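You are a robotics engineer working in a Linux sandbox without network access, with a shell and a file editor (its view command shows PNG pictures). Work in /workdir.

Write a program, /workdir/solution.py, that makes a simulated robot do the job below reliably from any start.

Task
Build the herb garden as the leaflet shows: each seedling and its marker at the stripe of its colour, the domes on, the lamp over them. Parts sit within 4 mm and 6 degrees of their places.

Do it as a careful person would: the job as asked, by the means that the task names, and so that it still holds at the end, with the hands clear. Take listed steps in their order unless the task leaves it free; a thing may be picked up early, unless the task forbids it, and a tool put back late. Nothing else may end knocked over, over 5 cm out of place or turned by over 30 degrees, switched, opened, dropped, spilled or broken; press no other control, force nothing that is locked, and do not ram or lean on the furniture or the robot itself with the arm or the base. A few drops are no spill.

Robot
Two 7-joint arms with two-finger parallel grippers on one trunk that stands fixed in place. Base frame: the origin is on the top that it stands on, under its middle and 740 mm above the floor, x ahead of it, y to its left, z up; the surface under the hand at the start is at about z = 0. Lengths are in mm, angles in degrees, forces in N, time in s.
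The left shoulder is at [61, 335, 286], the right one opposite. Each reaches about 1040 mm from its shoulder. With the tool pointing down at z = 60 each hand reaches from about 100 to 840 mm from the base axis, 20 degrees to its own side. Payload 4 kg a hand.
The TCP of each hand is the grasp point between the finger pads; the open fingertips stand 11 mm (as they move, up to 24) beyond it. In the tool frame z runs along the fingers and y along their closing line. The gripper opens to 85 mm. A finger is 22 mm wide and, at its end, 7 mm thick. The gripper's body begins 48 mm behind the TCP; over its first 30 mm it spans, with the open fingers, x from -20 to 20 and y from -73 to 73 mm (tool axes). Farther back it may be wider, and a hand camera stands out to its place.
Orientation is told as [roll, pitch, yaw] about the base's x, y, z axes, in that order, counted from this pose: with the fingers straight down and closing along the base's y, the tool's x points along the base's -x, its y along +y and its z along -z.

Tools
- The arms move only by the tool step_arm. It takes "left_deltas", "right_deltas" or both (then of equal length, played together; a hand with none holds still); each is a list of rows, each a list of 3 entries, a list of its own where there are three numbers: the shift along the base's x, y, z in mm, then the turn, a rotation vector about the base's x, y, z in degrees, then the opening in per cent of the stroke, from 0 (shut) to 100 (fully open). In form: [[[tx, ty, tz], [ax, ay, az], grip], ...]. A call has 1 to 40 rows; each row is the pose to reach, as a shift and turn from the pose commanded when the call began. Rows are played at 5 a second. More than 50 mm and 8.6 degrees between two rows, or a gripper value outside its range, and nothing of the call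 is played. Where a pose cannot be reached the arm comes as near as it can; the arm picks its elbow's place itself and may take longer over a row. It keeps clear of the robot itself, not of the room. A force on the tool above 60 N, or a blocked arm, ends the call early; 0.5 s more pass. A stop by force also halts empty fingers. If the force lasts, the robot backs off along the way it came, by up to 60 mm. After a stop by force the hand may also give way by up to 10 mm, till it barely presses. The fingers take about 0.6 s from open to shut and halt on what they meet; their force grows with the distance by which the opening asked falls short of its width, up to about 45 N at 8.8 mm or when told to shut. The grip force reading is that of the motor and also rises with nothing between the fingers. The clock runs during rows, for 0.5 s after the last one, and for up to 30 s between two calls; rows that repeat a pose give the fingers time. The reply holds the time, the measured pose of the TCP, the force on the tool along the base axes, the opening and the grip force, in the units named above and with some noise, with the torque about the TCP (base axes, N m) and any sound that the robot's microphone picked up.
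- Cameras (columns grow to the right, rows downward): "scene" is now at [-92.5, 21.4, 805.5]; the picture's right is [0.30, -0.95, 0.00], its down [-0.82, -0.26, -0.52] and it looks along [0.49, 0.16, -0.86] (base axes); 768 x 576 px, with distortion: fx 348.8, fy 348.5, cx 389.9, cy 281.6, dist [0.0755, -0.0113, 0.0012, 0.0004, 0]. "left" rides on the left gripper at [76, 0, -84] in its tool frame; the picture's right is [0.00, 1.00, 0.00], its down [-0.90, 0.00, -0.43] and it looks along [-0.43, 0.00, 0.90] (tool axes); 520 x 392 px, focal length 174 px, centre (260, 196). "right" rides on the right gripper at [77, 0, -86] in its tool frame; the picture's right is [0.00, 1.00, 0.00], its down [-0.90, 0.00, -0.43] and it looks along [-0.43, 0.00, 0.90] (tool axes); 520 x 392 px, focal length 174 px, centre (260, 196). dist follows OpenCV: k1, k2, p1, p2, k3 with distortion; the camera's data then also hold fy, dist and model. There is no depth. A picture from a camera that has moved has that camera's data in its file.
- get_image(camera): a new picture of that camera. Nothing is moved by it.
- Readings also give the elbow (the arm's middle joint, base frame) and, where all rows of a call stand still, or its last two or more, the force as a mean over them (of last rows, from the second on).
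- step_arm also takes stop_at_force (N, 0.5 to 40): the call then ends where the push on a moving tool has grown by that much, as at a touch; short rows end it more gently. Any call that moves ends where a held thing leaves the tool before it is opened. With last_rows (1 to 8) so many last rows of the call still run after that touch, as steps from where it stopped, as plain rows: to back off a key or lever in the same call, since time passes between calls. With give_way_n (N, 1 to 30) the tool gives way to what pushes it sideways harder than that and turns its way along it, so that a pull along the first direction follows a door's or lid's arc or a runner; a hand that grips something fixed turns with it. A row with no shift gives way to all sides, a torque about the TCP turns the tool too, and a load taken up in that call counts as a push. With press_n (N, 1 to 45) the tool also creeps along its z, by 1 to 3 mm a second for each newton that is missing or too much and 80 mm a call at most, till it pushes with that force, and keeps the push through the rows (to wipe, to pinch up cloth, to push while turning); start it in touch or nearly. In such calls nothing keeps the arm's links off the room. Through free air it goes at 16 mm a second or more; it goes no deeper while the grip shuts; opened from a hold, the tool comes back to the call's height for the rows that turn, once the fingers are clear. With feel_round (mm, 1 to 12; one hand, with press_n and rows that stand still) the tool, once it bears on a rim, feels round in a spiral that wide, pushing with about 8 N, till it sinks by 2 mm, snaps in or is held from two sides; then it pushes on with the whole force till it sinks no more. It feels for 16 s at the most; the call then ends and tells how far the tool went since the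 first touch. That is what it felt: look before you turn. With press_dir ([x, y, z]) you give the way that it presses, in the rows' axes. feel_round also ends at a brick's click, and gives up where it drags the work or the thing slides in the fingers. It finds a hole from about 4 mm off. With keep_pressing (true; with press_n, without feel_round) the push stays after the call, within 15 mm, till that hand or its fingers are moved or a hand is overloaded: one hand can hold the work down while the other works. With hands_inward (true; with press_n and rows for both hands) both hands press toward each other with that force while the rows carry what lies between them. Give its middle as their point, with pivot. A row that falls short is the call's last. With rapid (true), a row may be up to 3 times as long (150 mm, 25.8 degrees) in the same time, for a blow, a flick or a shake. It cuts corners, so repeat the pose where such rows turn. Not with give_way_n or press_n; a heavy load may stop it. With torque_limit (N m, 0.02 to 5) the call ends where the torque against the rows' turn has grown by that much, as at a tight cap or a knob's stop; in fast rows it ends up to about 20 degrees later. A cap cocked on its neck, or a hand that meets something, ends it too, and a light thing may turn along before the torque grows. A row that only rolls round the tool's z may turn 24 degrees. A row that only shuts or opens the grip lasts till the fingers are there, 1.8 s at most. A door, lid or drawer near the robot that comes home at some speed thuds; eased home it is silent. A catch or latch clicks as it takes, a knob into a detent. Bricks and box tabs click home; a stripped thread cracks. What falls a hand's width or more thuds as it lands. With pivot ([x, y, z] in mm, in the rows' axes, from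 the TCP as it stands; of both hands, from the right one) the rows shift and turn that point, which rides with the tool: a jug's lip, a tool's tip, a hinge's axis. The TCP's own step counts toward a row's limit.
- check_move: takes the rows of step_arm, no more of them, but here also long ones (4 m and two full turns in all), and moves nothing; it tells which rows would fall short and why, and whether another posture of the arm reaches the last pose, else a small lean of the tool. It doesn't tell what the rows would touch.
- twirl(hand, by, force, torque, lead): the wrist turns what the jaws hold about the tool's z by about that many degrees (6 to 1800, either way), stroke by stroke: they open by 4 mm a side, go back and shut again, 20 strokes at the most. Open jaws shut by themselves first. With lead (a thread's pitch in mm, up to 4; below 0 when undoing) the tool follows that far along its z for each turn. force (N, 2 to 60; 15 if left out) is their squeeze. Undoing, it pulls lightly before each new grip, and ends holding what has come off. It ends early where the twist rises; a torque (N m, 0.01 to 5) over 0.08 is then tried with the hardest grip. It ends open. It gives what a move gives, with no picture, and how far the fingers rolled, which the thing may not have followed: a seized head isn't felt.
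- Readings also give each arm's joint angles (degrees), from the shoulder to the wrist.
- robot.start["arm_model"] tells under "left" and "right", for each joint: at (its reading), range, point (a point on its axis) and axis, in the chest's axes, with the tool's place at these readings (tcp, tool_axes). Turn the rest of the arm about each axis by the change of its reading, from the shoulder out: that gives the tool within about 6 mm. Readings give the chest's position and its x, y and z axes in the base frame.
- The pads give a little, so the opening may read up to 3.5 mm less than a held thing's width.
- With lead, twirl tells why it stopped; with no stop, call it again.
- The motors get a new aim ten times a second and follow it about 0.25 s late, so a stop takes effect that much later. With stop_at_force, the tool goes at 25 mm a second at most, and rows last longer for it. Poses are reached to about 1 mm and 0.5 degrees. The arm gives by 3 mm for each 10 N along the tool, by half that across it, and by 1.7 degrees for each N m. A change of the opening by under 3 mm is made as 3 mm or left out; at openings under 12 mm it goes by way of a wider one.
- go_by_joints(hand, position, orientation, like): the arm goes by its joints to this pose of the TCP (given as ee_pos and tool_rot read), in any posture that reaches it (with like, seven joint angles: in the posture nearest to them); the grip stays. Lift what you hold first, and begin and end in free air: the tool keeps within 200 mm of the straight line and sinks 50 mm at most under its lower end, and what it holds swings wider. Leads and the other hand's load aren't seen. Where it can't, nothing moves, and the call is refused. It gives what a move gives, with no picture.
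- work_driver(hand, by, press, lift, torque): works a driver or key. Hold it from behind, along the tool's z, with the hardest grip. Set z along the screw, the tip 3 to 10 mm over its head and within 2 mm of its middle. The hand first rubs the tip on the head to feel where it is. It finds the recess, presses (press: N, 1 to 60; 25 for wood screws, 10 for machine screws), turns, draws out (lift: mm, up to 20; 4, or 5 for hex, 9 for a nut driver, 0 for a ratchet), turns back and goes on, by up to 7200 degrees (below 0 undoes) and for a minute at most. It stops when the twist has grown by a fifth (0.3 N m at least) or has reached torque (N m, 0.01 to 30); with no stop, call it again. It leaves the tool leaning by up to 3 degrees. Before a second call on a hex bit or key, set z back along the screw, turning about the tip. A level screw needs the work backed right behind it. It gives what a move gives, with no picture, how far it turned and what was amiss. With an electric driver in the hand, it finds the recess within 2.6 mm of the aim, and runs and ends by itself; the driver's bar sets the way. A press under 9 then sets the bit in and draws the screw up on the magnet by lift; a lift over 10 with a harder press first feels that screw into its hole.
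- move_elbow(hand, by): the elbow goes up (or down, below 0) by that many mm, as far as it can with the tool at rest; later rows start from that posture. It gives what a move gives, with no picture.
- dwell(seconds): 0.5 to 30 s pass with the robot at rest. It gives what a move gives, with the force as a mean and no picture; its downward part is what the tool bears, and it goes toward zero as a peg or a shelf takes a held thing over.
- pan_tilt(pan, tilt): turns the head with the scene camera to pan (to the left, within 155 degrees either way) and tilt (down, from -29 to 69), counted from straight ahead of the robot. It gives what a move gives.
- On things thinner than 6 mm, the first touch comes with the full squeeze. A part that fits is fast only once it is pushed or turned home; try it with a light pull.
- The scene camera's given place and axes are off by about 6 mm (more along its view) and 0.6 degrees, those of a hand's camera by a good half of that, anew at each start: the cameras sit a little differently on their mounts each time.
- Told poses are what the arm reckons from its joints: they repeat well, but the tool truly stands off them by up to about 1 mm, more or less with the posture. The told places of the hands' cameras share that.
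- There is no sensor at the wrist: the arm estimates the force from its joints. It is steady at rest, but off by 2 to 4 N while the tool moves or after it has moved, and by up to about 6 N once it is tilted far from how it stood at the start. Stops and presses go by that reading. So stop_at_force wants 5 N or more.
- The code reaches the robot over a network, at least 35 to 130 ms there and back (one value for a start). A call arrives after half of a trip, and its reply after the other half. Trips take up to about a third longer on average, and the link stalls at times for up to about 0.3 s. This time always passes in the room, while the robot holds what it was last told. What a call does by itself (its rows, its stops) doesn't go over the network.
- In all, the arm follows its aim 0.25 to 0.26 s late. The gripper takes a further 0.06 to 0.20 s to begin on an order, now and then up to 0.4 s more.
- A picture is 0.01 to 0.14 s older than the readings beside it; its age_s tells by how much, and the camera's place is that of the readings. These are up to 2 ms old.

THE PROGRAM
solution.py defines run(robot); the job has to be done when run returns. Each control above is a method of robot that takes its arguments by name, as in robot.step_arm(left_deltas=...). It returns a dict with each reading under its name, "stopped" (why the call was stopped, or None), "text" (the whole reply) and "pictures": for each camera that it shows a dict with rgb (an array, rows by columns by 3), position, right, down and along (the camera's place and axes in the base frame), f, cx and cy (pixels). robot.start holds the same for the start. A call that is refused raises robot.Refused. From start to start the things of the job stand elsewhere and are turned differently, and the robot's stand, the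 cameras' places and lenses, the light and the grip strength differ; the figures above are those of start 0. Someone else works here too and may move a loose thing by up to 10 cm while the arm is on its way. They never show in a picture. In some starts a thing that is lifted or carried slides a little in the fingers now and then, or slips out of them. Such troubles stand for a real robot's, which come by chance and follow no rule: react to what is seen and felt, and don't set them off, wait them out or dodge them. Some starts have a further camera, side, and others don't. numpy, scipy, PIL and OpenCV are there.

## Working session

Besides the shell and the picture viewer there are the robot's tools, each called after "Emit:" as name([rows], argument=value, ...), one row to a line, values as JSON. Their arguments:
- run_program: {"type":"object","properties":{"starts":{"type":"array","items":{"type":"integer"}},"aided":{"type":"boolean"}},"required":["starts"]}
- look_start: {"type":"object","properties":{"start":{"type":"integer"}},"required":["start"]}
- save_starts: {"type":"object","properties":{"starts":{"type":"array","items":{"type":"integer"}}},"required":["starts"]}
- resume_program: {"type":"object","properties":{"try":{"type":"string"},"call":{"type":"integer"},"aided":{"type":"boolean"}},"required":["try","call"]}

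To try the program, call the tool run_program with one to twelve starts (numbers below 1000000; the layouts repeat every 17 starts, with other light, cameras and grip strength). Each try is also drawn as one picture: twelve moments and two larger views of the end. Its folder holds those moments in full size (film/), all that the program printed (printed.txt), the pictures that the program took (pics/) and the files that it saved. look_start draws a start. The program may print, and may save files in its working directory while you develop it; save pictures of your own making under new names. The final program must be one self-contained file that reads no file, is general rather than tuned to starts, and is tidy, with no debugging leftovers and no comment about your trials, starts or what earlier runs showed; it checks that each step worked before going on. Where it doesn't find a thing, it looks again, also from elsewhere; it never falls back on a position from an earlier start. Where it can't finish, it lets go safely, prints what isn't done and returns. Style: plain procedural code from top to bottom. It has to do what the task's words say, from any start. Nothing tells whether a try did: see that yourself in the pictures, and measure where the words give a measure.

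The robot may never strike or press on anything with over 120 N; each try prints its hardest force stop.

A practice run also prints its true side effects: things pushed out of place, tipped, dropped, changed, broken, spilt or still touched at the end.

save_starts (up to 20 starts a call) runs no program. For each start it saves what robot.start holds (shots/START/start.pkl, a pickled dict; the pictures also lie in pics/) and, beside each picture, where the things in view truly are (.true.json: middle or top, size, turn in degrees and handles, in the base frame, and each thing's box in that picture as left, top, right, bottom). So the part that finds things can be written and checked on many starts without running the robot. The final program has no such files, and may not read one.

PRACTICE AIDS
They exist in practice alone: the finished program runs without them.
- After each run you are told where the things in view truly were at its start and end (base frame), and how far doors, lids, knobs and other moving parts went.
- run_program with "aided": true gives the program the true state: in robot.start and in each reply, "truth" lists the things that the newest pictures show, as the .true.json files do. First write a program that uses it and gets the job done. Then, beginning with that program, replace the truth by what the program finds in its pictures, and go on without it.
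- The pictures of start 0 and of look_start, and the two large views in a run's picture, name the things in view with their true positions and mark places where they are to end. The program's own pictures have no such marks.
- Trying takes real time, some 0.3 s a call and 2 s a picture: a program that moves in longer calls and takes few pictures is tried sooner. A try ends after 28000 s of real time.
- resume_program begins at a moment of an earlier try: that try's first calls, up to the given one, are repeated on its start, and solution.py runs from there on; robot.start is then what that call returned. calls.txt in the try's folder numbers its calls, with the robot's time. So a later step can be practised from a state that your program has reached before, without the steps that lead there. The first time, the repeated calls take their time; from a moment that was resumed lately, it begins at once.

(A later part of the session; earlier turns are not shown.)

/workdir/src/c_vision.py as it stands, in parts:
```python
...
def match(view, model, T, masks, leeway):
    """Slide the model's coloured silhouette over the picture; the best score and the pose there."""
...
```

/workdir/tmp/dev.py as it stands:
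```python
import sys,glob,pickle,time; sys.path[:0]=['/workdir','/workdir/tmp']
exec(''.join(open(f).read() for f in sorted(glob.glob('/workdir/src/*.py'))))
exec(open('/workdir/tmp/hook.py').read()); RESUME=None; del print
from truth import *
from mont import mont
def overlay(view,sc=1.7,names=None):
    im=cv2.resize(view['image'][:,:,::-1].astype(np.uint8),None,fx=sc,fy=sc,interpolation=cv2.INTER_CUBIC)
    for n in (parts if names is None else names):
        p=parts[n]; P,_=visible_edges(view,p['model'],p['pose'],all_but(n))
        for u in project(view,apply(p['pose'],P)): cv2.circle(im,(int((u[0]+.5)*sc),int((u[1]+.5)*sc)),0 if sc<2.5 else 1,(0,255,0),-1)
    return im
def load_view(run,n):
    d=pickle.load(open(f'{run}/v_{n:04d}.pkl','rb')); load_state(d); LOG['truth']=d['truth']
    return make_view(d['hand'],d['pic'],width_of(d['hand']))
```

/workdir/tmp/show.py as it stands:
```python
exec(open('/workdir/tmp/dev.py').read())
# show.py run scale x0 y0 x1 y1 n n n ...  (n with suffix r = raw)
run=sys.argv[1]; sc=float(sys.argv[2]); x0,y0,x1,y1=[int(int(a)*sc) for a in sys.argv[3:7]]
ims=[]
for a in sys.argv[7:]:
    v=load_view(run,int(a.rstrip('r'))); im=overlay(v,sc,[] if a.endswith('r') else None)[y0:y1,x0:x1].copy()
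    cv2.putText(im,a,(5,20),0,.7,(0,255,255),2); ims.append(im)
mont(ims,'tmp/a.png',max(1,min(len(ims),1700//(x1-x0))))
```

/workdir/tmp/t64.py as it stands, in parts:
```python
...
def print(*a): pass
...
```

View /workdir/runs/035_start262/film.png

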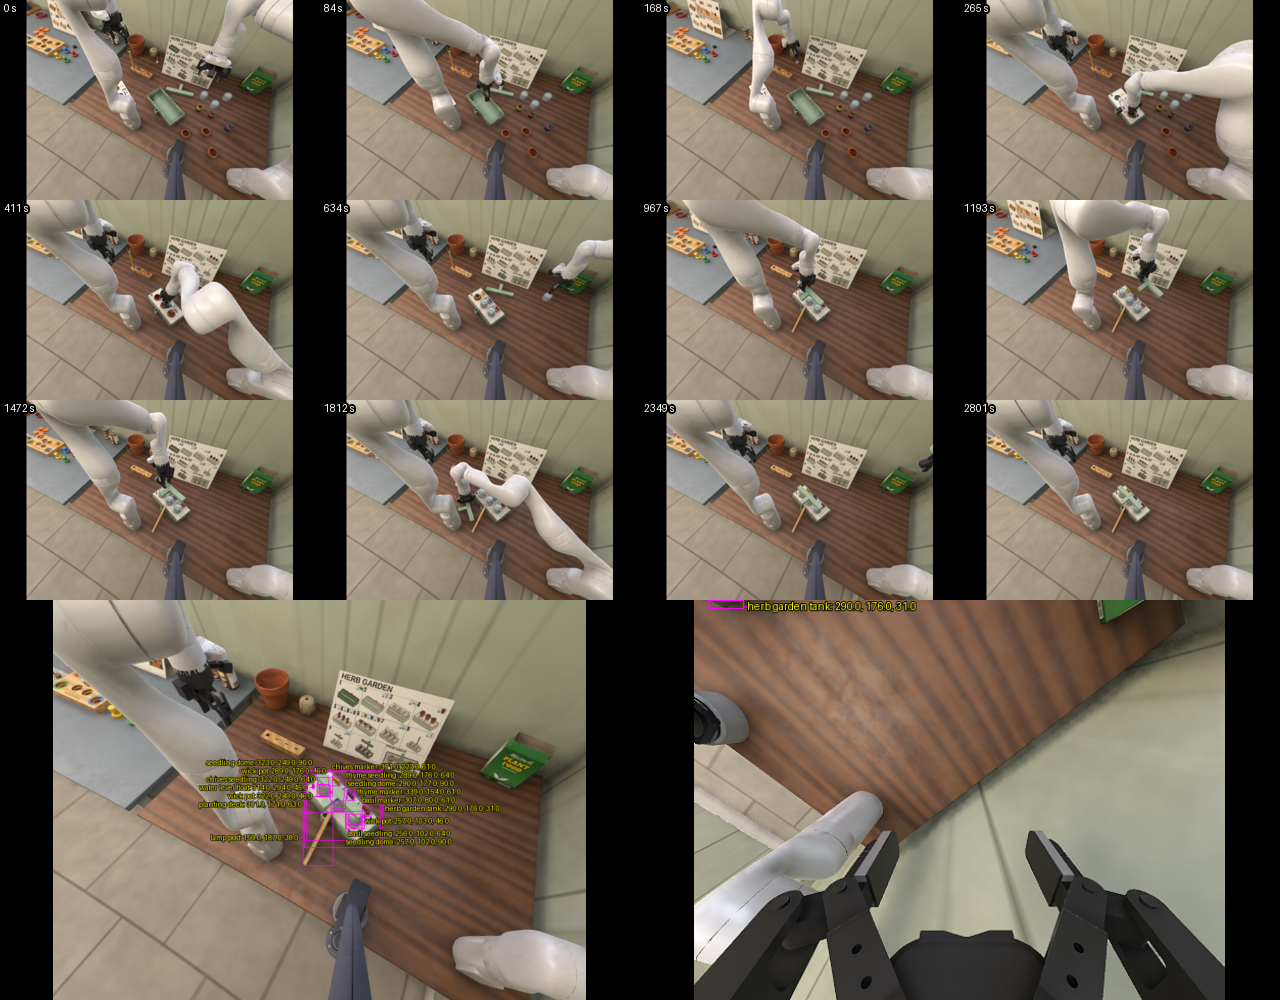

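```bash
cd /workdir; awk '/^== lamp/{f=1} f' runs/035_start262/log.txt | grep -n "depth\|^lamp\|SLID\|grasp" | head -40 | cut -c1-170; awk '/^== lamp/{f=1} f' runs/035_start262/log.txt | grep -n -B32 -A26 "did not arrive" | cut -c1-200; python3 tmp/show.py runs/035_start262 1.6 0 0 520 392 431 431r 433 433r
```

```text
2:    grasp lamp c4 left [-29, 436, 27, -51, 0, 0] at [32, 0, 27] w32+16 0.6s
19:    held lamp [0.65, 0.76, 0.9] d[-0.5, 0.3, -5.2, -0.0, 2.0, -0.3] SLID
46:   depth 0 [ 0.2  0.   5.2 -0.2  0.5 -0.4] True
62:   depth 0 [-0.3 -0.1  5.1  0.2  0.1  0.2] True
78:   depth 0 [-0.3 -0.6 11.9 -0.8  0.5 -0. ] True
98:lamp: the left hand did not arrive: it is held up
107:lamp: it met something above its place
118:    grasp lamp c4 left [-39, 453, 28, -82, 0, 0] at [32, 0, 27] w32+16 0.4s
149:    held lamp [0.72, 0.84, 1.0] d[-0.8, 0.3, -5.9, -0.0, -0.2, -0.2] SLID
170:   depth 0 [-0.4 -0.1 -7.9 -0.2  0.1  0. ] False
186:   depth 0 [ 0.4 -0.3 -7.9 -0.2 -0.   0. ] False
202:   depth 0 [ 0.3 -0.5 -8.3 -0.2 -0.1 -0.1] False
205:    held lamp [0.66, 0.72, 1.0] d[-0.4, -0.1, 1.2, 0.0, 1.2, 0.1] SLID
218:   depth 0 [-0.3 -0.1 -8.7  0.1 -0.2 -0.1] False
222:    held lamp [0.72, 0.74, 1.0] d[0.2, -0.0, -0.3, 0.0, -1.1, 0.1] SLID
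249:   depth 0 [ 0.6  0.1 -7.7  0.   0.2 -0. ] False
252:    held lamp [0.64, 0.64, 1.0] d[-0.2, -0.0, -0.7, 0.0, -1.7, 0.0] SLID
265:   depth 0 [ 0.4  0.3 -8.5  0.1  0.1 -0.2] False
268:    held lamp [0.44, 0.41, 0.72] d[0.4, 0.1, 0.6, -0.0, 4.7, -0.1] SLID
281:   depth 0 [-0.2  0.1 -8.3  0.2 -0.2 -0. ] False
297:   depth 0 [-0.4 -0.2 -7.6 -0.1  0.2 -0.1] False
328:   depth 0 [ 0.2  0.  -7.9  0.1 -0.  -0. ] False
344:   depth 0 [ 0.1  0.3 -8.1  0.  -0.1 -0. ] False
360:   depth 0 [ 0.3 -0.1 -8.   0.1 -0.   0.5] False
376:   depth 0 [ 0.1  0.3 -8.4  0.1 -0.1  0. ] False
378:lamp: it does not go into its place
392:   depth 0 [ 1.4 -0.   7.4  0.1 -0.3 -0.1] True
395:    grasp lamp c4 left [-33, 426, 27, -102, 0, 0] at [32, 0, 27] w32+16 0.5s
421:    held lamp [0.71, 1.0, 0.86] d[-1.0, 0.1, -6.0, -0.0, 0.2, -0.2] SLID
442:   depth 0 [ 0.1 -0.2 -7.8 -0.2 -0.1  0.2] False
458:   depth 0 [ 0.   0.9 -7.9 -0.1 -0.1 -0.3] False
474:   depth 0 [ 0.8 -0.2 -7.8  0.1 -0.   0.3] False
490:   depth 0 [-0.4 -0.2 -8.1 -0.1  0.  -0.3] False
494:    held lamp [0.71, 0.77, 1.0] d[0.4, 0.0, 1.2, -0.0, 3.8, -0.0] SLID
521:   depth 0 [ 0.4 -0.  -7.9 -0.1 -0.1  0. ] False
537:   depth 0 [ 0.3 -0.1 -7.7 -0.1 -0.2  0. ] False
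553:   depth 0 [ 0.4  0.2 -7.8  0.1 -0.2  0. ] False
569:   depth 0 [ 0.  -0.2 -8.1  0.1  0.2 -0. ] False
600:   depth 0 [ 0.4  0.  -7.2  0.  -0.  -0. ] False
616:   depth 0 [-0.2  0.1 -7.9 -0.3 -0.1  0.1] False
66-    rec deck sp0.8 m0.92 s0.92 n81 d[-0.1, -0.2, -0.0, -0.0, -0.0, -0.0]
67-    rec post sp0.8 m0.85 s0.85 n29 d[-0.1, -0.0, -0.0, 0.1, -0.2, -0.1]
68-    aside from [265. 230. 237.]
69-  #452 step l t778 n6 [342.6, 152.3, 252.2] [-0.1, -1.8, -115.3] F[-2.3, -0.8, 0.0] w32.0 f43.7 q[23, 8, -8, 109, -1, 63, -96] 
70-  #453 picture left
71-    held lamp [0.93, 0.89, 0.94] d[0.2, 0.1, 0.0, 0.0, 0.0, -0.0]
72-    rec deck sp0.8 m0.97 s0.97 n164 d[0.1, 0.1, -0.1, -0.0, 0.0, 0.0]
73-    rec post sp0.8 m0.86 s0.86 n51 d[0.0, 0.1, -0.1, -0.0, 0.2, 0.4]
74-  #454 step l t781 n6 [264.4, 230.5, 237.7] [-0.1, -1.8, -115.2] F[-2.8, 0.4, 0.6] w32.0 f44.2 q[18, -6, -5, 126, -3, 60, -86] 
75-    aside seen True
76-  #455 step l t782 n2 [265.1, 230.4, 233.0] [0.0, -1.8, -115.2] F[-1.9, 0.0, 0.0] w32.0 f42.8 q[18, -6, -5, 126, -3, 59, -86] 
77-  #456 step l t784 n13 [264.8, 230.3, 222.0] [-0.2, -3.0, -114.9] F[-1.8, 0.2, 0.7] w32.0 f44.0 q[17, -4, -4, 128, -4, 57, -84] stopped in row 8 (left hand): the force on the tool changed by as muc
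78-   depth 0 [-0.3 -0.6 11.9 -0.8  0.5 -0. ] True
79-  #457 step l t785 n4 [265.0, 229.9, 237.1] [0.1, -2.3, -114.8] F[-3.4, -0.9, -0.6] w32.0 f43.4 q[17, -6, -5, 126, -3, 60, -86] 
80-  #458 picture left
81-    held lamp [0.88, 0.88, 0.87] d[-0.2, 0.4, -0.1, 0.1, 0.1, -0.1]
82-    rec deck sp0.8 m0.91 s0.91 n80 d[-0.0, -0.0, -0.0, -0.0, -0.0, -0.0]
83-    rec post sp0.8 m0.85 s0.85 n32 d[0.0, -0.3, -0.0, 0.2, -0.1, -0.2]
84-    aside from [265. 230. 237.]
85-  #459 step l t787 n6 [341.0, 153.6, 250.7] [-2.5, -1.7, -115.1] F[-7.3, 2.5, 2.7] w33.1 f43.7 q[22, 9, -9, 108, 0, 66, -96] 
86-  #460 picture left
87-    held lamp [0.93, 0.85, 0.98] d[-0.1, 0.5, 0.2, 0.1, 0.1, -0.0]
88-    rec deck sp0.8 m0.24 s0.24 n108 d[0.2, -0.2, -0.0, -0.0, 0.0, -0.2]
89-    rec deck sp3.0 m0.27 s0.27 n125 d[2.5, -3.1, 0.2, 0.0, -0.0, -1.3]
90-    rec deck sp6.0 m0.45 s0.45 n157 d[1.8, 9.9, 0.0, -0.0, -0.0, 0.3]
91-    rec deck sp3.0 m0.54 s0.54 n148 d[1.9, 3.8, -0.1, -0.0, -0.0, 0.1]
92-    rec deck sp6.0 m0.54 s0.54 n144 d[2.1, 0.3, -0.1, -0.0, -0.0, 2.6]
93-    rec deck sp3.0 m0.55 s0.55 n148 d[1.8, 3.9, -0.0, -0.0, -0.0, 0.1]
94-    rec deck sp6.0 m0.24 s0.24 n291 d[-1.7, 12.8, 0.2, 0.0, -0.0, 2.7]
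95-    rec deck sp3.0 m0.30 s0.30 n181 d[-0.0, 0.0, 0.0, -0.0, 0.0, 0.1]
96-  #461 step l t790 n6 [274.2, 228.2, 251.6] [3.7, -3.5, -114.6] F[4.7, 1.3, 24.0] w32.0 f42.7 q[15, -8, -4, 125, -5, 60, -82] 
97-  #462 step l t792 n5 [334.0, 154.3, 236.9] [-3.7, -1.1, -115.1] F[-2.6, 0.3, -0.7] w32.0 f43.7 q[22, 10, -10, 110, 0, 64, -98] 
98:lamp: the left hand did not arrive: it is held up
99-  #463 step l t794 n6 [333.2, 155.1, 298.1] [-3.8, -1.4, -115.1] F[-1.5, -1.2, -1.8] w32.0 f44.1 q[22, 7, -10, 102, -1, 76, -96] 
100-  #464 step l t797 n11 [349.1, 141.6, 298.1] [-2.3, -1.7, 163.3] F[-2.2, 0.2, 0.6] w32.0 f43.5 q[18, 9, -19, 99, 4, 75, -21] 
101-  #465 step l t800 n11 [356.3, 110.8, 298.4] [-0.5, -2.1, 81.6] F[-1.5, 0.9, -1.4] w32.0 f43.8 q[14, 12, -30, 97, 8, 74, 53] 
102-  #466 step l t802 n10 [356.6, 96.1, 159.6] [-0.1, -2.3, 44.9] F[-2.9, 0.3, 0.3] w32.0 f44.0 q[16, 24, -32, 112, 20, 50, 76] 
103-  #467 picture left
104-    held lamp [0.77, 0.93, 0.86] d[0.1, -0.2, -0.3, -0.1, -0.0, -0.1]
105-  #468 step l t803 n1 [356.2, 97.2, 148.9] [-0.1, -2.3, 44.4] F[-3.1, 0.2, 0.4] w32.0 f43.8 q[16, 25, -32, 113, 21, 48, 76] 
106-  #469 step l t806 n25 [356.8, 96.7, 122.6] [-0.2, -2.0, 44.4] F[-1.3, 0.9, 1.5] w32.0 f43.7 q[17, 28, -30, 115, 23, 43, 74] stopped in row 8 (left hand): the force on the tool changed by as much 
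107-lamp: it met something above its place
108-  #470 step l t807 n21 [356.8, 96.6, 120.4] [-0.2, -2.0, 44.4] F[-1.5, 0.9, 0.3] w32.0 f43.5 q[17, 28, -30, 115, 23, 43, 74] stopped in row 3 (left hand): the force on the tool changed by as much 
109-  #471 step l t808 n2 [356.4, 97.3, 120.5] [-0.2, -2.0, 44.4] F[-0.6, 0.4, 0.5] w42.1 f0.1 q[17, 28, -30, 115, 23, 43, 74] 
110-  #472 step l t810 n7 [356.2, 96.7, 191.3] [-0.2, -2.0, 44.4] F[-3.3, -1.4, -1.0] w42.1 f0.1 q[13, 21, -35, 109, 17, 55, 80] 
111-  #473 step l t812 n3 [356.0, 96.9, 280.1] [-0.1, -2.2, 44.4] F[-3.1, 0.2, 0.3] w85.0 f0.1 q[10, 14, -37, 98, 11, 70, 85] 
112-  #474 go_b l t814 n0 [355.7, 97.1, 279.9] [-0.1, -2.1, 44.4] F[-3.2, -0.6, 1.0] w85.0 f0.1 q[38, 11, -2, 99, 3, 69, 95] 
113-  #475 step l t816 n4 [361.1, 102.8, 226.8] [-0.2, 0.2, 40.0] F[0.0, -0.3, -0.1] w85.0 f0.0 q[35, 14, -2, 106, 0, 60, 103] 
114-  #476 picture left
115-  #477 step l t820 n8 [427.3, 67.3, 227.0] [0.2, 0.0, 97.4] F[-1.3, 0.9, 0.4] w85.0 f0.2 q[43, 24, 10, 92, -5, 65, 52] 
116-  #478 step l t822 n8 [477.4, 42.0, 207.9] [-0.1, -0.2, 139.8] F[-2.4, -1.0, 1.4] w85.0 f0.1 q[47, 32, 20, 83, -12, 67, 15] 
117-  #479 picture left
118-    grasp lamp c4 left [-39, 453, 28, -82, 0, 0] at [32, 0, 27] w32+16 0.4s
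119-  #480 step l t828 n7 [436.3, 42.9, 207.6] [-0.2, -0.1, 88.5] F[-0.4, -0.1, -0.1] w48.0 f0.1 q[42, 27, 6, 90, -3, 63, 57] 
120-  #481 step l t830 n7 [412.4, 45.1, 159.0] [-0.1, 0.0, 59.4] F[-1.8, -0.5, 1.2] w48.0 f0.0 q[39, 28, 0, 98, 0, 53, 82] 
121-  #482 picture left
122-    rec lamp sp0.8 m0.91 s0.91 n152 d[-0.2, 0.3, -0.0, 0.0, -0.0, 0.0]
123-    rec deck sp0.8 m0.22 s0.22 n110 d[-0.1, -0.9, -0.3, 0.0, 0.0, -0.1]
124-    rec deck sp3.0 m0.25 s0.25 n203 d[0.3, -5.3, -0.6, -0.0, -0.0, 2.8]
```

View /workdir/tmp/a.png

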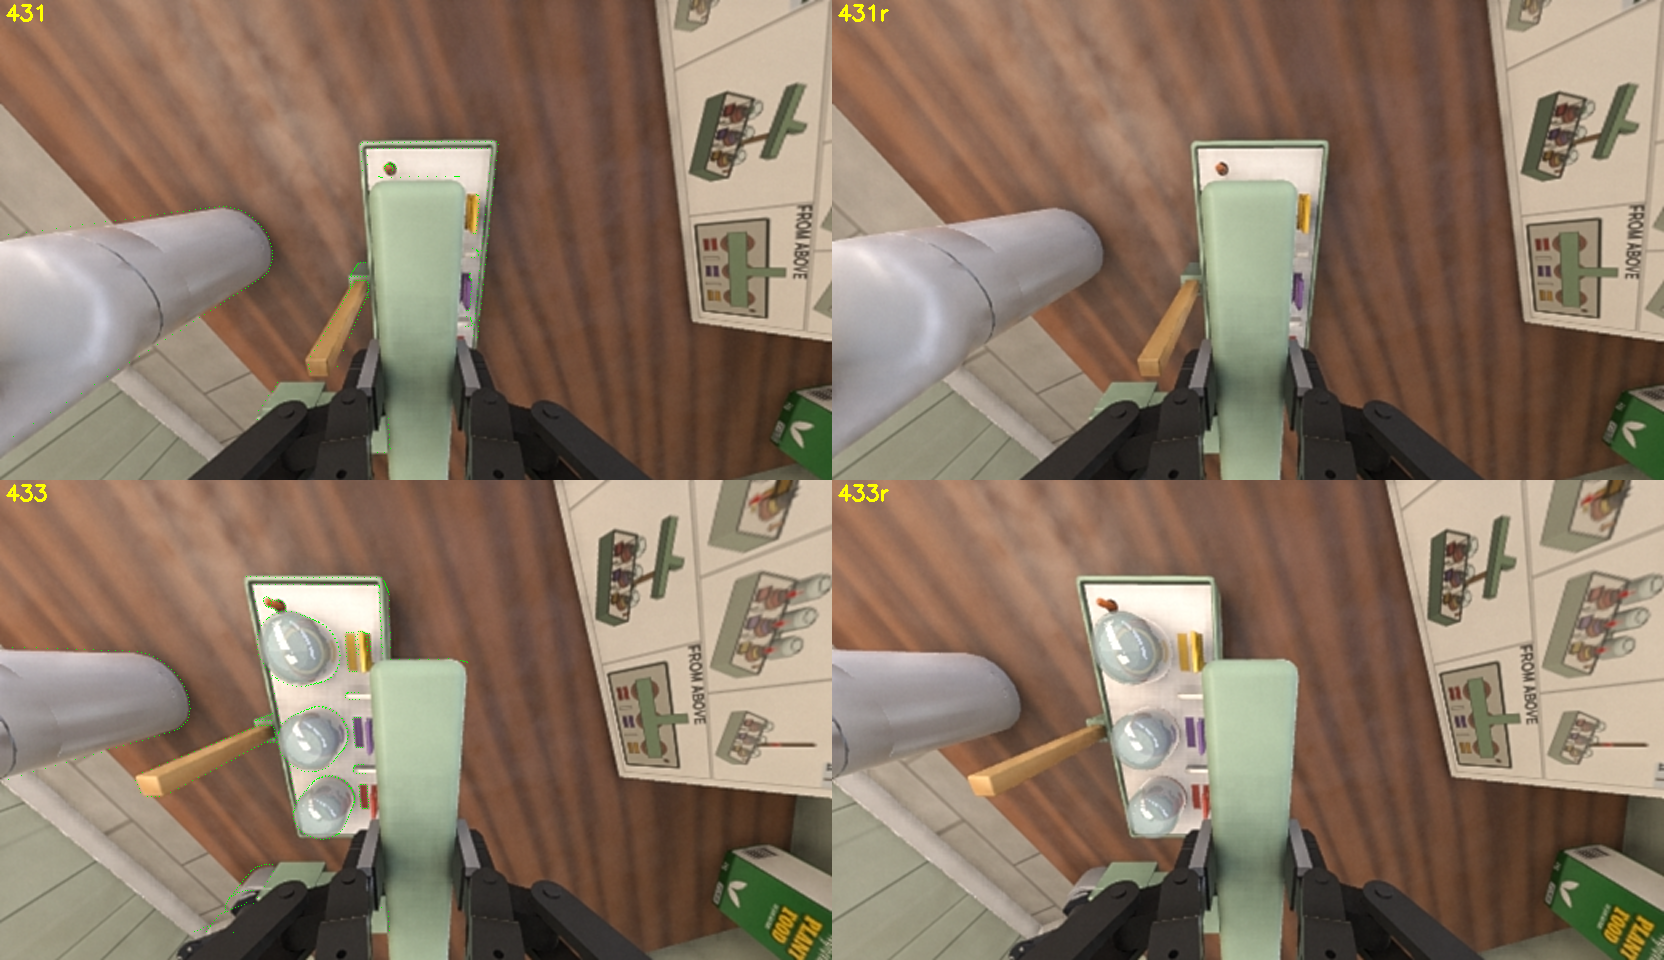

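```bash
cd /workdir; grep -h "SLID" runs/03[0-5]*/log.txt -H | grep -v start262 | sed 's/runs\///; s/\/log.txt://' | awk '{print}' | cut -c1-130 | awk -F'd\\[' '{split($2,a,","); if (a[3]+0 < -1.8) print}' | head -40; echo; grep -c SLID runs/03[0-5]*/log.txt | awk -F: '{s+=$2} END{print s}'; python3 - <<'E'
import glob,re
D={"float": 17., "deck": 30., "pot": 38., "seedling": 48., "marker": 22., "dome": 44., "post": 37., "lamp": 20.}
import collections
H=collections.defaultdict(list)
for f in sorted(glob.glob('/workdir/runs/03[0-5]*/log.txt')):
    if '262' in f: continue
    for l in open(f):
        if l.startswith('== ') and ' call' in l: k=l[3:].split(' call')[0].rstrip(' 123').split()[-1]
        m=re.match(r'   depth 0 \[(.*)\] (\w+)',l)
        if m:
            v=[float(x) for x in m[1].split()]
            H[k].append(v[2])
            if v[2]>=4 or m[2]=='False': print(f[14:26],k,v,m[2])
import numpy as np
for k,v in H.items(): print(k,len(v),np.percentile(v,[0,5,50,95,100]).round(1))
E
```

```text
030_start206    held dome 3 [0.45, 0.69, 0.85] d[-4.4, 0.1, -5.7, 0.1, 8.1, -0.0] SLID
030_start206    held lamp [0.73, 0.97, 0.95] d[-0.9, 0.4, -3.4, 0.0, -0.5, 0.4] SLID
031_start216    held lamp [0.69, 1.0, 0.95] d[-0.3, 0.6, -3.2, 0.0, 0.6, -0.3] SLID
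032_start225    held dome 2 [0.72, 0.97, 0.96] d[-0.0, -0.1, -3.9, 0.0, -0.0, -0.0] SLID
034_start254    held dome 3 [0.71, 0.7, 0.92] d[3.1, -0.5, -6.4, 0.2, 6.6, -0.1] SLID
034_start257    held lamp [0.6, 0.91, 0.68] d[-0.5, 0.4, -2.2, 0.2, 0.0, 0.1] SLID

47
030_start207 dome [0.6, 0.0, 9.0, -0.1, -0.2, 0.2] True
031_start211 marker [-0.3, -0.5, 22.0, 0.2, -0.1, 0.1] True
031_start211 marker [-0.3, 0.4, 21.8, -0.2, -0.2, -0.3] True
031_start211 marker [0.1, -0.6, 21.4, -0.0, 0.3, 0.3] True
031_start211 dome [0.2, -0.4, 9.7, 0.0, -0.1, -0.1] True
031_start212 marker [0.7, -0.8, 21.0, -0.3, -0.3, 0.3] True
031_start212 dome [0.1, 0.5, 9.4, -0.0, -0.1, 0.1] True
031_start213 float [-0.3, 0.3, 6.5, 0.1, -0.1, -0.1] True
031_start213 marker [0.6, -0.1, 21.2, -0.1, 0.1, 0.0] True
031_start213 marker [0.7, 0.4, 22.9, 0.1, -0.2, -0.1] True
031_start213 marker [0.3, 0.0, 22.4, -0.3, -0.0, -0.1] True
031_start213 marker [0.4, 0.3, 22.8, 0.1, -0.1, 0.4] True
031_start213 marker [-0.6, -0.1, 22.9, 0.1, 0.4, -0.2] True
031_start213 marker [0.4, -0.1, 22.9, 0.2, -0.0, 0.1] True
031_start213 dome [0.5, 0.8, 9.4, -0.0, -0.1, -0.0] True
031_start214 dome [0.0, 0.3, 7.7, -0.2, 0.1, -0.1] True
031_start216 marker [0.6, -0.1, 21.1, -0.1, 0.1, 0.1] True
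031_start217 marker [0.3, -0.6, 21.4, -0.3, -0.2, -0.2] True
031_start217 marker [0.5, 0.0, 21.6, -0.1, -0.0, 0.1] True
031_start217 marker [0.3, 0.0, 21.9, -0.2, -0.1, -0.3] True
031_start221 dome [-0.3, 1.5, 9.5, 0.0, -0.0, -0.2] True
031_start221 dome [0.5, -0.4, 9.1, 0.2, -0.0, 0.3] True
031_start223 dome [0.3, -0.1, 9.5, -0.2, -0.0, 0.0] True
031_start223 dome [0.1, 0.3, 9.3, 0.3, -0.0, -0.0] True
031_start223 dome [0.1, -0.2, 9.1, 0.1, -0.1, -0.0] True
031_start223 dome [-0.3, 0.3, 9.2, 0.0, 0.1, -0.1] True
031_start223 dome [-0.1, 0.4, 8.9, -0.1, 0.0, -0.0] True
031_start223 dome [0.9, 0.1, 9.8, 0.1, -0.2, 0.1] True
031_start223 dome [-1.2, -0.2, 9.8, 0.1, 0.4, 0.1] True
031_start223 dome [0.8, 0.5, 10.0, -0.2, -0.3, -0.3] True
031_start226 dome [0.6, 0.3, 8.5, -0.2, 0.0, 0.1] True
031_start226 dome [0.4, 0.1, 9.3, 0.4, 0.0, -0.3] True
031_start226 dome [0.5, 0.5, 10.1, -0.1, -0.1, 0.0] True
031_start228 marker [0.4, -0.4, 22.1, -0.2, -0.1, -0.3] True
031_start228 marker [0.1, -0.5, 21.4, -0.2, 0.1, 0.2] True
031_start228 marker [0.5, 0.5, 24.1, 0.1, -0.1, -0.3] True
031_start232 float [-0.2, -0.8, 17.4, -0.2, -0.2, -0.1] True
031_start232 float [-0.2, 0.6, 19.7, 0.3, 0.1, -0.2] True
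031_start232 float [-0.4, -0.3, 17.8, -0.0, -0.0, 0.2] True
031_start232 float [-0.4, -0.6, 18.8, -0.2, 0.0, -0.1] True
031_start232 marker [0.0, -0.7, 21.2, -0.3, 0.1, 0.4] True
031_start232 marker [0.5, -0.7, 21.2, 0.2, -0.2, 0.0] True
031_start232 marker [0.1, -0.5, 21.9, 0.1, 0.2, -0.2] True
031_start232 marker [0.4, -0.4, 21.8, -0.2, -0.2, 0.4] True
031_start232 dome [-0.5, 0.0, 10.1, 0.1, 0.1, -0.2] True
031_start232 dome [0.3, 0.6, 9.3, -0.0, -0.2, -0.0] True
031_start232 dome [0.2, -0.1, 9.6, -0.0, 0.3, -0.0] True
031_start232 dome [-0.0, -0.5, 10.5, 0.3, -0.0, 0.2] True
032_start218 marker [0.8, 0.0, 22.1, 0.1, -0.0, 0.1] True
032_start218 marker [0.4, -0.7, 24.6, 0.2, -0.1, 0.1] True
032_start218 dome [0.6, 0.4, 9.8, -0.2, 0.1, -0.0] True
032_start218 dome [0.0, 0.2, 9.3, 0.2, -0.0, -0.0] True
032_start218 dome [0.3, 0.0, 9.3, -0.2, -0.3, -0.1] True
032_start218 dome [-0.3, 0.0, 9.2, -0.1, 0.3, 0.3] True
032_start218 dome [0.1, -0.0, 8.3, 0.2, -0.1, -0.1] True
032_start218 dome [0.1, 0.4, 8.9, 0.1, -0.1, -0.1] True
032_start218 dome [-0.1, -0.5, 8.0, -0.4, -0.0, -0.1] True
032_start218 dome [0.0, -0.2, 9.3, 0.3, 0.2, 0.5] True
032_start218 dome [0.8, -0.3, 8.9, -0.1, -0.3, -0.2] True
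032_start218 dome [0.3, 0.5, 9.5, 0.1, 0.2, -0.1] True
032_start218 dome [-0.4, 0.2, 9.0, 0.2, -0.3, 0.2] True
032_start218 dome [0.4, 0.4, 8.4, -0.0, 0.0, 0.2] True
032_start218 dome [0.6, 0.0, 9.1, 0.2, 0.1, -0.1] True
032_start218 dome [-0.2, -0.2, 8.7, -0.1, 0.1, 0.2] True
032_start220 dome [-0.6, -0.3, 9.4, 0.0, 0.1, -0.2] True
032_start220 dome [0.4, -0.1, 7.2, -0.1, 0.1, -0.3] True
032_start225 marker [0.3, 0.3, 21.7, 0.1, -0.1, -0.0] True
032_start225 dome [-0.0, 0.1, 8.4, -0.1, -0.2, 0.0] True
032_start225 dome [-0.1, 0.6, 9.5, 0.0, -0.1, 0.1] True
032_start225 dome [0.5, -0.4, 10.0, 0.0, -0.0, 0.0] True
032_start225 dome [-0.5, 0.5, 7.9, 0.1, 0.1, 0.1] True
032_start225 dome [-0.1, -0.3, 8.2, -0.0, 0.1, 0.1] True
032_start225 dome [-0.0, 0.3, 8.8, -0.1, -0.1, -0.3] True
032_start225 dome [-0.0, -0.1, 8.1, -0.2, 0.2, 0.1] True
032_start225 dome [-0.2, -0.1, 7.4, 0.2, -0.0, 0.1] True
032_start225 dome [-0.2, 0.2, 7.2, -0.1, -0.1, 0.2] True
032_start225 dome [0.7, -0.1, 4.9, 0.2, -0.2, -0.4] True
032_start225 dome [-0.6, -0.1, 7.2, -0.1, 0.2, 0.1] True
032_start225 dome [0.3, 0.9, 7.1, 0.1, -0.0, 0.1] True
032_start227 marker [0.6, -0.1, 21.8, 0.1, -0.3, 0.3] True
032_start227 dome [-0.1, 0.2, 9.4, 0.0, -0.0, -0.0] True
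032_start227 dome [0.1, -0.1, 9.7, -0.1, -0.1, -0.0] True
032_start229 dome [0.4, -0.4, 9.9, 0.0, 0.1, 0.1] True
032_start229 dome [0.5, 0.6, 9.1, 0.2, 0.0, -0.1] True
032_start229 dome [-0.2, 0.2, 7.7, -0.1, -0.1, -0.1] True
032_start230 marker [-0.8, 0.1, 22.4, 0.1, 0.2, -0.1] True
032_start230 dome [0.5, -0.2, 9.4, 0.2, -0.1, -0.1] True
032_start231 dome [0.5, -0.3, 8.9, -0.0, -0.1, -0.0] True
032_start231 dome [0.1, 0.3, 9.3, 0.1, -0.0, -0.0] True
032_start231 dome [1.0, -0.1, 7.8, -0.3, -0.1, 0.0] True
032_start231 dome [0.1, -0.0, 8.4, 0.3, -0.2, 0.0] True
032_start231 dome [-0.6, -0.2, 7.7, -0.1, -0.1, 0.0] True
032_start238 marker [0.1, -0.3, 24.4, 0.1, -0.0, -0.1] True
032_start238 marker [0.3, -0.1, 22.2, -0.4, -0.1, -0.2] True
032_start238 marker [-0.2, 0.2, 22.2, 0.1, -0.1, 0.2] True
032_start238 marker [-0.0, 0.4, 22.0, 0.1, -0.1, 0.2] True
032_start238 marker [-0.6, 0.3, 22.6, 0.1, 0.3, 0.0] True
032_start238 marker [0.5, -0.2, 21.9, -0.3, 0.0, 0.1] True
032_start238 marker [-0.1, -0.4, 22.9, 0.1, -0.3, -0.3] True
032_start238 marker [0.3, 0.9, 22.1, 0.2, 0.2, 0.3] True
032_start238 dome [-0.0, 0.1, 9.9, -0.0, 0.0, -0.0] True
032_start238 dome [-0.2, 0.2, 9.1, -0.0, 0.0, -0.0] True
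032_start241 dome [1.0, 0.4, 8.4, 0.1, -0.1, -0.1] True
032_start241 dome [-0.1, -0.2, 7.2, -0.0, 0.2, -0.0] True
032_start249 marker [0.5, -0.3, 21.6, 0.0, -0.1, 0.3] True
032_start249 marker [0.0, -0.0, 21.5, -0.3, 0.1, -0.2] True
034_start250 marker [0.4, 0.0, 21.0, 0.2, -0.3, -0.2] True
034_start251 marker [0.5, -0.4, 21.5, -0.2, -0.1, 0.0] True
034_start251 dome [0.6, -0.9, 8.6, 0.1, 0.1, 0.3] True
034_start254 marker [0.2, 0.5, 22.0, 0.0, 0.1, -0.1] True
034_start254 dome [0.4, 0.2, 8.2, 0.2, -0.0, -0.2] True
034_start254 dome [0.5, -0.2, 6.2, 0.1, 0.1, -0.2] True
035_start259 lamp [0.5, -1.3, 17.0, -0.1, -0.3, -0.1] True
035_start263 marker [0.4, -0.3, 21.3, 0.0, -0.1, 0.2] True
035_start264 post [0.4, -0.7, 31.4, -0.1, -0.3, -0.1] True
035_start265 dome [-0.0, -0.4, 9.4, 0.1, 0.1, 0.1] True
035_start265 dome [0.2, 0.0, 9.0, 0.0, -0.1, -0.2] True
035_start267 marker [0.8, 0.3, 21.5, 0.2, -0.1, 0.1] True
float 64 [-1.1 -0.8  0.6 15.8 19.7]
deck 67 [-0.4 -0.2  0.2  0.7  1.3]
pot 171 [-1.8 -1.1 -0.3  0.4  1.6]
seedling 168 [-1.1 -0.6 -0.1  0.6  3.3]
marker 209 [-2.1 -0.9 -0.1 22.3 24.6]
dome 236 [-3.1 -2.1 -1.1  9.6 10.5]
post 57 [-2.2 -1.2 -0.6  1.9 31.4]
lamp 56 [-2.8 -2.  -0.8  1.8 17. ]
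```

```bash
cd /workdir; awk '/^== pot 3/{f=1} f' runs/035_start269/log.txt | head -60 | cut -c1-170; ls runs/035_start269/v_* | tail -22 | xargs -n1 basename | tr '\n' ' '
```

```text
== pot 3 call 149 t 276 wall 686
    grasp pot 3 c7 right [-7, 521, 66, 135, 15, 0] at [-1, 2, 66] w47+16 0.2s
  #150 step l t278 n9 [371.4, -33.9, 339.6] [0.1, -0.3, 162.6] F[0.4, -0.1, -0.6] w57.6 f0.1 q[64, 24, 24, 72, -10, 87, -24] 
  #151 step l t281 n8 [436.2, 248.7, 340.3] [0.2, -0.1, 153.6] F[-0.5, 1.5, -0.2] w57.6 f0.0 q[36, 11, 30, 90, -6, 81, 21] 
  #152 step l t283 n8 [322.1, 452.4, 339.8] [-0.3, 0.2, 145.0] F[-1.3, -0.2, -1.4] w57.6 f0.0 q[18, -5, 40, 104, 3, 79, 56] 
  #153 step r t285 n8 [401.6, -561.5, 339.8] [-0.1, -7.4, -111.1] F[-1.0, 0.5, 2.2] w63.6 f0.2 q[1, 14, 39, 87, -2, 80, 106] 
  #154 step r t287 n7 [597.4, -482.5, 339.4] [-0.2, -14.1, -59.7] F[-1.1, -0.5, 1.7] w63.6 f0.1 q[4, 28, 25, 67, -2, 77, 138] 
  #155 step r t289 n7 [626.0, -460.8, 125.7] [0.3, -15.1, -52.4] F[0.6, -1.0, 1.6] w63.6 f0.1 q[5, 40, 21, 88, -5, 43, 141] 
  #156 picture right
    rec pot 3 sp0.8 m0.29 s0.24 n174 d[2.1, -0.6, 0.3, 0.0, 0.0, -0.0]
    rec pot 3 sp3.0 m0.88 s0.88 n179 d[10.5, -7.6, 0.7, 0.0, 0.0, -0.0]
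    rec pot 3 sp0.8 m0.88 s0.88 n179 d[0.1, -0.2, 0.4, 0.0, 0.0, 0.0]
    rec pot 3 sp3.0 m0.87 s0.87 n179 d[0.1, -0.1, 0.6, 0.0, 0.0, 0.0]
pot 3: it, or something beside it, is not where it was first seen
  #157 step r t291 n6 [625.7, -460.8, 185.3] [0.3, -15.1, -52.4] F[0.3, 1.2, 0.7] w63.6 f0.0 q[5, 36, 21, 83, -4, 51, 141] 
    grasp pot 3 c11 right [-8, 533, 66, 136, 15, 0] at [-1, 2, 66] w47+16 0.5s
  #158 step r t294 n10 [636.6, -468.8, 124.0] [-0.1, -14.7, -52.3] F[-0.6, -1.0, 1.7] w63.6 f0.1 q[3, 42, 20, 84, -5, 44, 141] 
  #159 picture right
    rec pot 3 sp0.8 m0.02 s0.02 n173 d[-0.2, -0.0, -0.0, 0.0, -0.0, 0.0]
    rec pot 3 sp3.0 m0.03 s0.03 n174 d[-1.8, -0.1, -0.1, 0.0, -0.0, -0.0]
    rec pot 3 sp6.0 m0.89 s0.89 n184 d[1.2, -0.2, 0.6, -0.0, 0.0, 0.0]
    rec pot 3 sp3.0 m0.89 s0.89 n184 d[-0.2, 0.2, 0.2, -0.0, 0.0, 0.0]
    rec pot 3 sp0.8 m0.89 s0.89 n184 d[0.4, -0.3, 0.4, -0.0, 0.0, 0.0]
    rec pot 3 sp3.0 m0.89 s0.89 n184 d[0.2, -0.2, 0.6, -0.0, 0.0, 0.0]
pot 3: it, or something beside it, is not where it was first seen
  #160 step r t296 n6 [635.8, -468.3, 185.5] [0.0, -14.8, -52.3] F[0.7, -0.4, 1.5] w63.6 f0.0 q[4, 37, 22, 80, -4, 53, 142] 
pot 3: no hand can take it to its place
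  #161 step r t311 n6 [636.5, -468.6, 245.2] [0.0, -14.8, -52.3] F[0.3, 1.3, -0.1] w63.6 f0.0 q[4, 34, 21, 74, -3, 62, 142] 
  #162 step r t312 n4 [643.1, -461.6, 215.0] [0.1, -15.0, -40.2] F[0.7, 0.6, 1.2] w85.2 f0.1 q[2, 35, 18, 78, -4, 55, 154] 
  #163 picture right
  #164 step r t314 n3 [632.3, -458.9, 241.4] [0.1, -15.1, -40.1] F[0.0, -1.8, 2.4] w85.2 f0.1 q[2, 32, 18, 78, -3, 58, 154] 
  #165 picture right
pot 3: no hand can take it to its place
  #166 step r t331 n6 [632.2, -459.2, 300.6] [0.1, -15.0, -40.2] F[0.2, -1.2, 1.5] w85.2 f0.0 q[2, 30, 19, 71, -3, 67, 154] 
  #167 step r t333 n4 [643.1, -461.9, 214.7] [0.1, -15.0, -40.2] F[0.5, -1.4, 2.4] w85.2 f0.1 q[1, 35, 17, 78, -3, 55, 154] 
  #168 picture right
  #169 step r t335 n3 [626.2, -448.6, 249.6] [-0.3, -15.3, -39.6] F[0.1, 0.0, 2.2] w85.2 f0.0 q[4, 30, 19, 79, -3, 58, 153] 
  #170 picture right
pot 3: no hand can take it to its place
  #171 step r t351 n6 [625.8, -448.2, 310.0] [-0.2, -15.2, -39.6] F[0.5, 1.5, -1.2] w85.2 f0.1 q[3, 28, 19, 72, -2, 68, 153] 
  #172 step r t353 n5 [643.0, -462.2, 214.7] [0.2, -15.0, -40.2] F[-0.1, 0.4, 1.8] w85.2 f0.1 q[2, 35, 18, 79, -4, 55, 154] 
  #173 picture right
  #174 step r t355 n3 [625.9, -448.7, 250.3] [0.2, -15.1, -40.2] F[0.7, -0.2, 1.6] w85.2 f0.0 q[3, 30, 18, 79, -2, 58, 152] 
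  #175 picture right
pot 3: no hand can take it to its place
  #176 step r t372 n6 [625.4, -449.1, 310.4] [0.2, -15.0, -40.2] F[0.2, -1.0, 1.3] w85.2 f0.1 q[4, 28, 19, 71, -3, 68, 153] 
  #177 step r t374 n5 [643.4, -461.3, 213.6] [-0.4, -15.1, -39.6] F[-0.2, -0.3, 1.2] w85.2 f0.0 q[2, 35, 19, 79, -4, 55, 154] 
  #178 picture right
  #179 step r t376 n3 [625.2, -446.6, 250.4] [0.2, -15.0, -39.8] F[-0.7, -0.4, 1.4] w85.2 f0.1 q[3, 30, 18, 79, -3, 58, 153] 
  #180 picture right
pot 3: no hand can take it to its place
  #181 step r t393 n6 [624.6, -447.0, 310.7] [0.2, -14.8, -39.8] F[0.6, 1.1, 1.9] w85.2 f0.1 q[4, 28, 20, 71, -3, 68, 154] 
  #182 step r t394 n5 [643.9, -462.5, 214.5] [-0.1, -14.9, -40.1] F[1.7, 0.1, 2.6] w85.2 f0.0 q[1, 35, 18, 78, -4, 55, 154] 
  #183 picture right
  #184 step r t396 n3 [626.5, -448.8, 250.2] [-0.1, -15.0, -40.1] F[1.0, -0.2, 2.8] w85.2 f0.1 q[4, 31, 20, 79, -3, 59, 153] 
  #185 picture right
pot 3: no hand can take it to its place
  #186 step r t414 n6 [626.7, -449.1, 309.8] [-0.1, -14.9, -40.1] F[1.0, 0.3, 0.9] w85.2 f0.1 q[3, 29, 19, 71, -2, 69, 153] 
  #187 step r t415 n5 [642.9, -461.3, 214.1] [-0.1, -14.9, -40.1] F[0.1, 0.9, 1.7] w85.2 f0.0 q[2, 35, 19, 78, -5, 55, 154] 
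  #188 picture right
v_0130.pkl v_0133.pkl v_0136.pkl v_0141.pkl v_0144.pkl v_0149.pkl v_0156.pkl v_0159.pkl v_0163.pkl v_0165.pkl v_0168.pkl v_0170.pkl v_0173.pkl v_0175.pkl v_0178.pkl v_0180.pkl v_0183.pkl v_0185.pkl v_0188.pkl v_0190.pkl v_0193.pkl v_0195.pkl 
```

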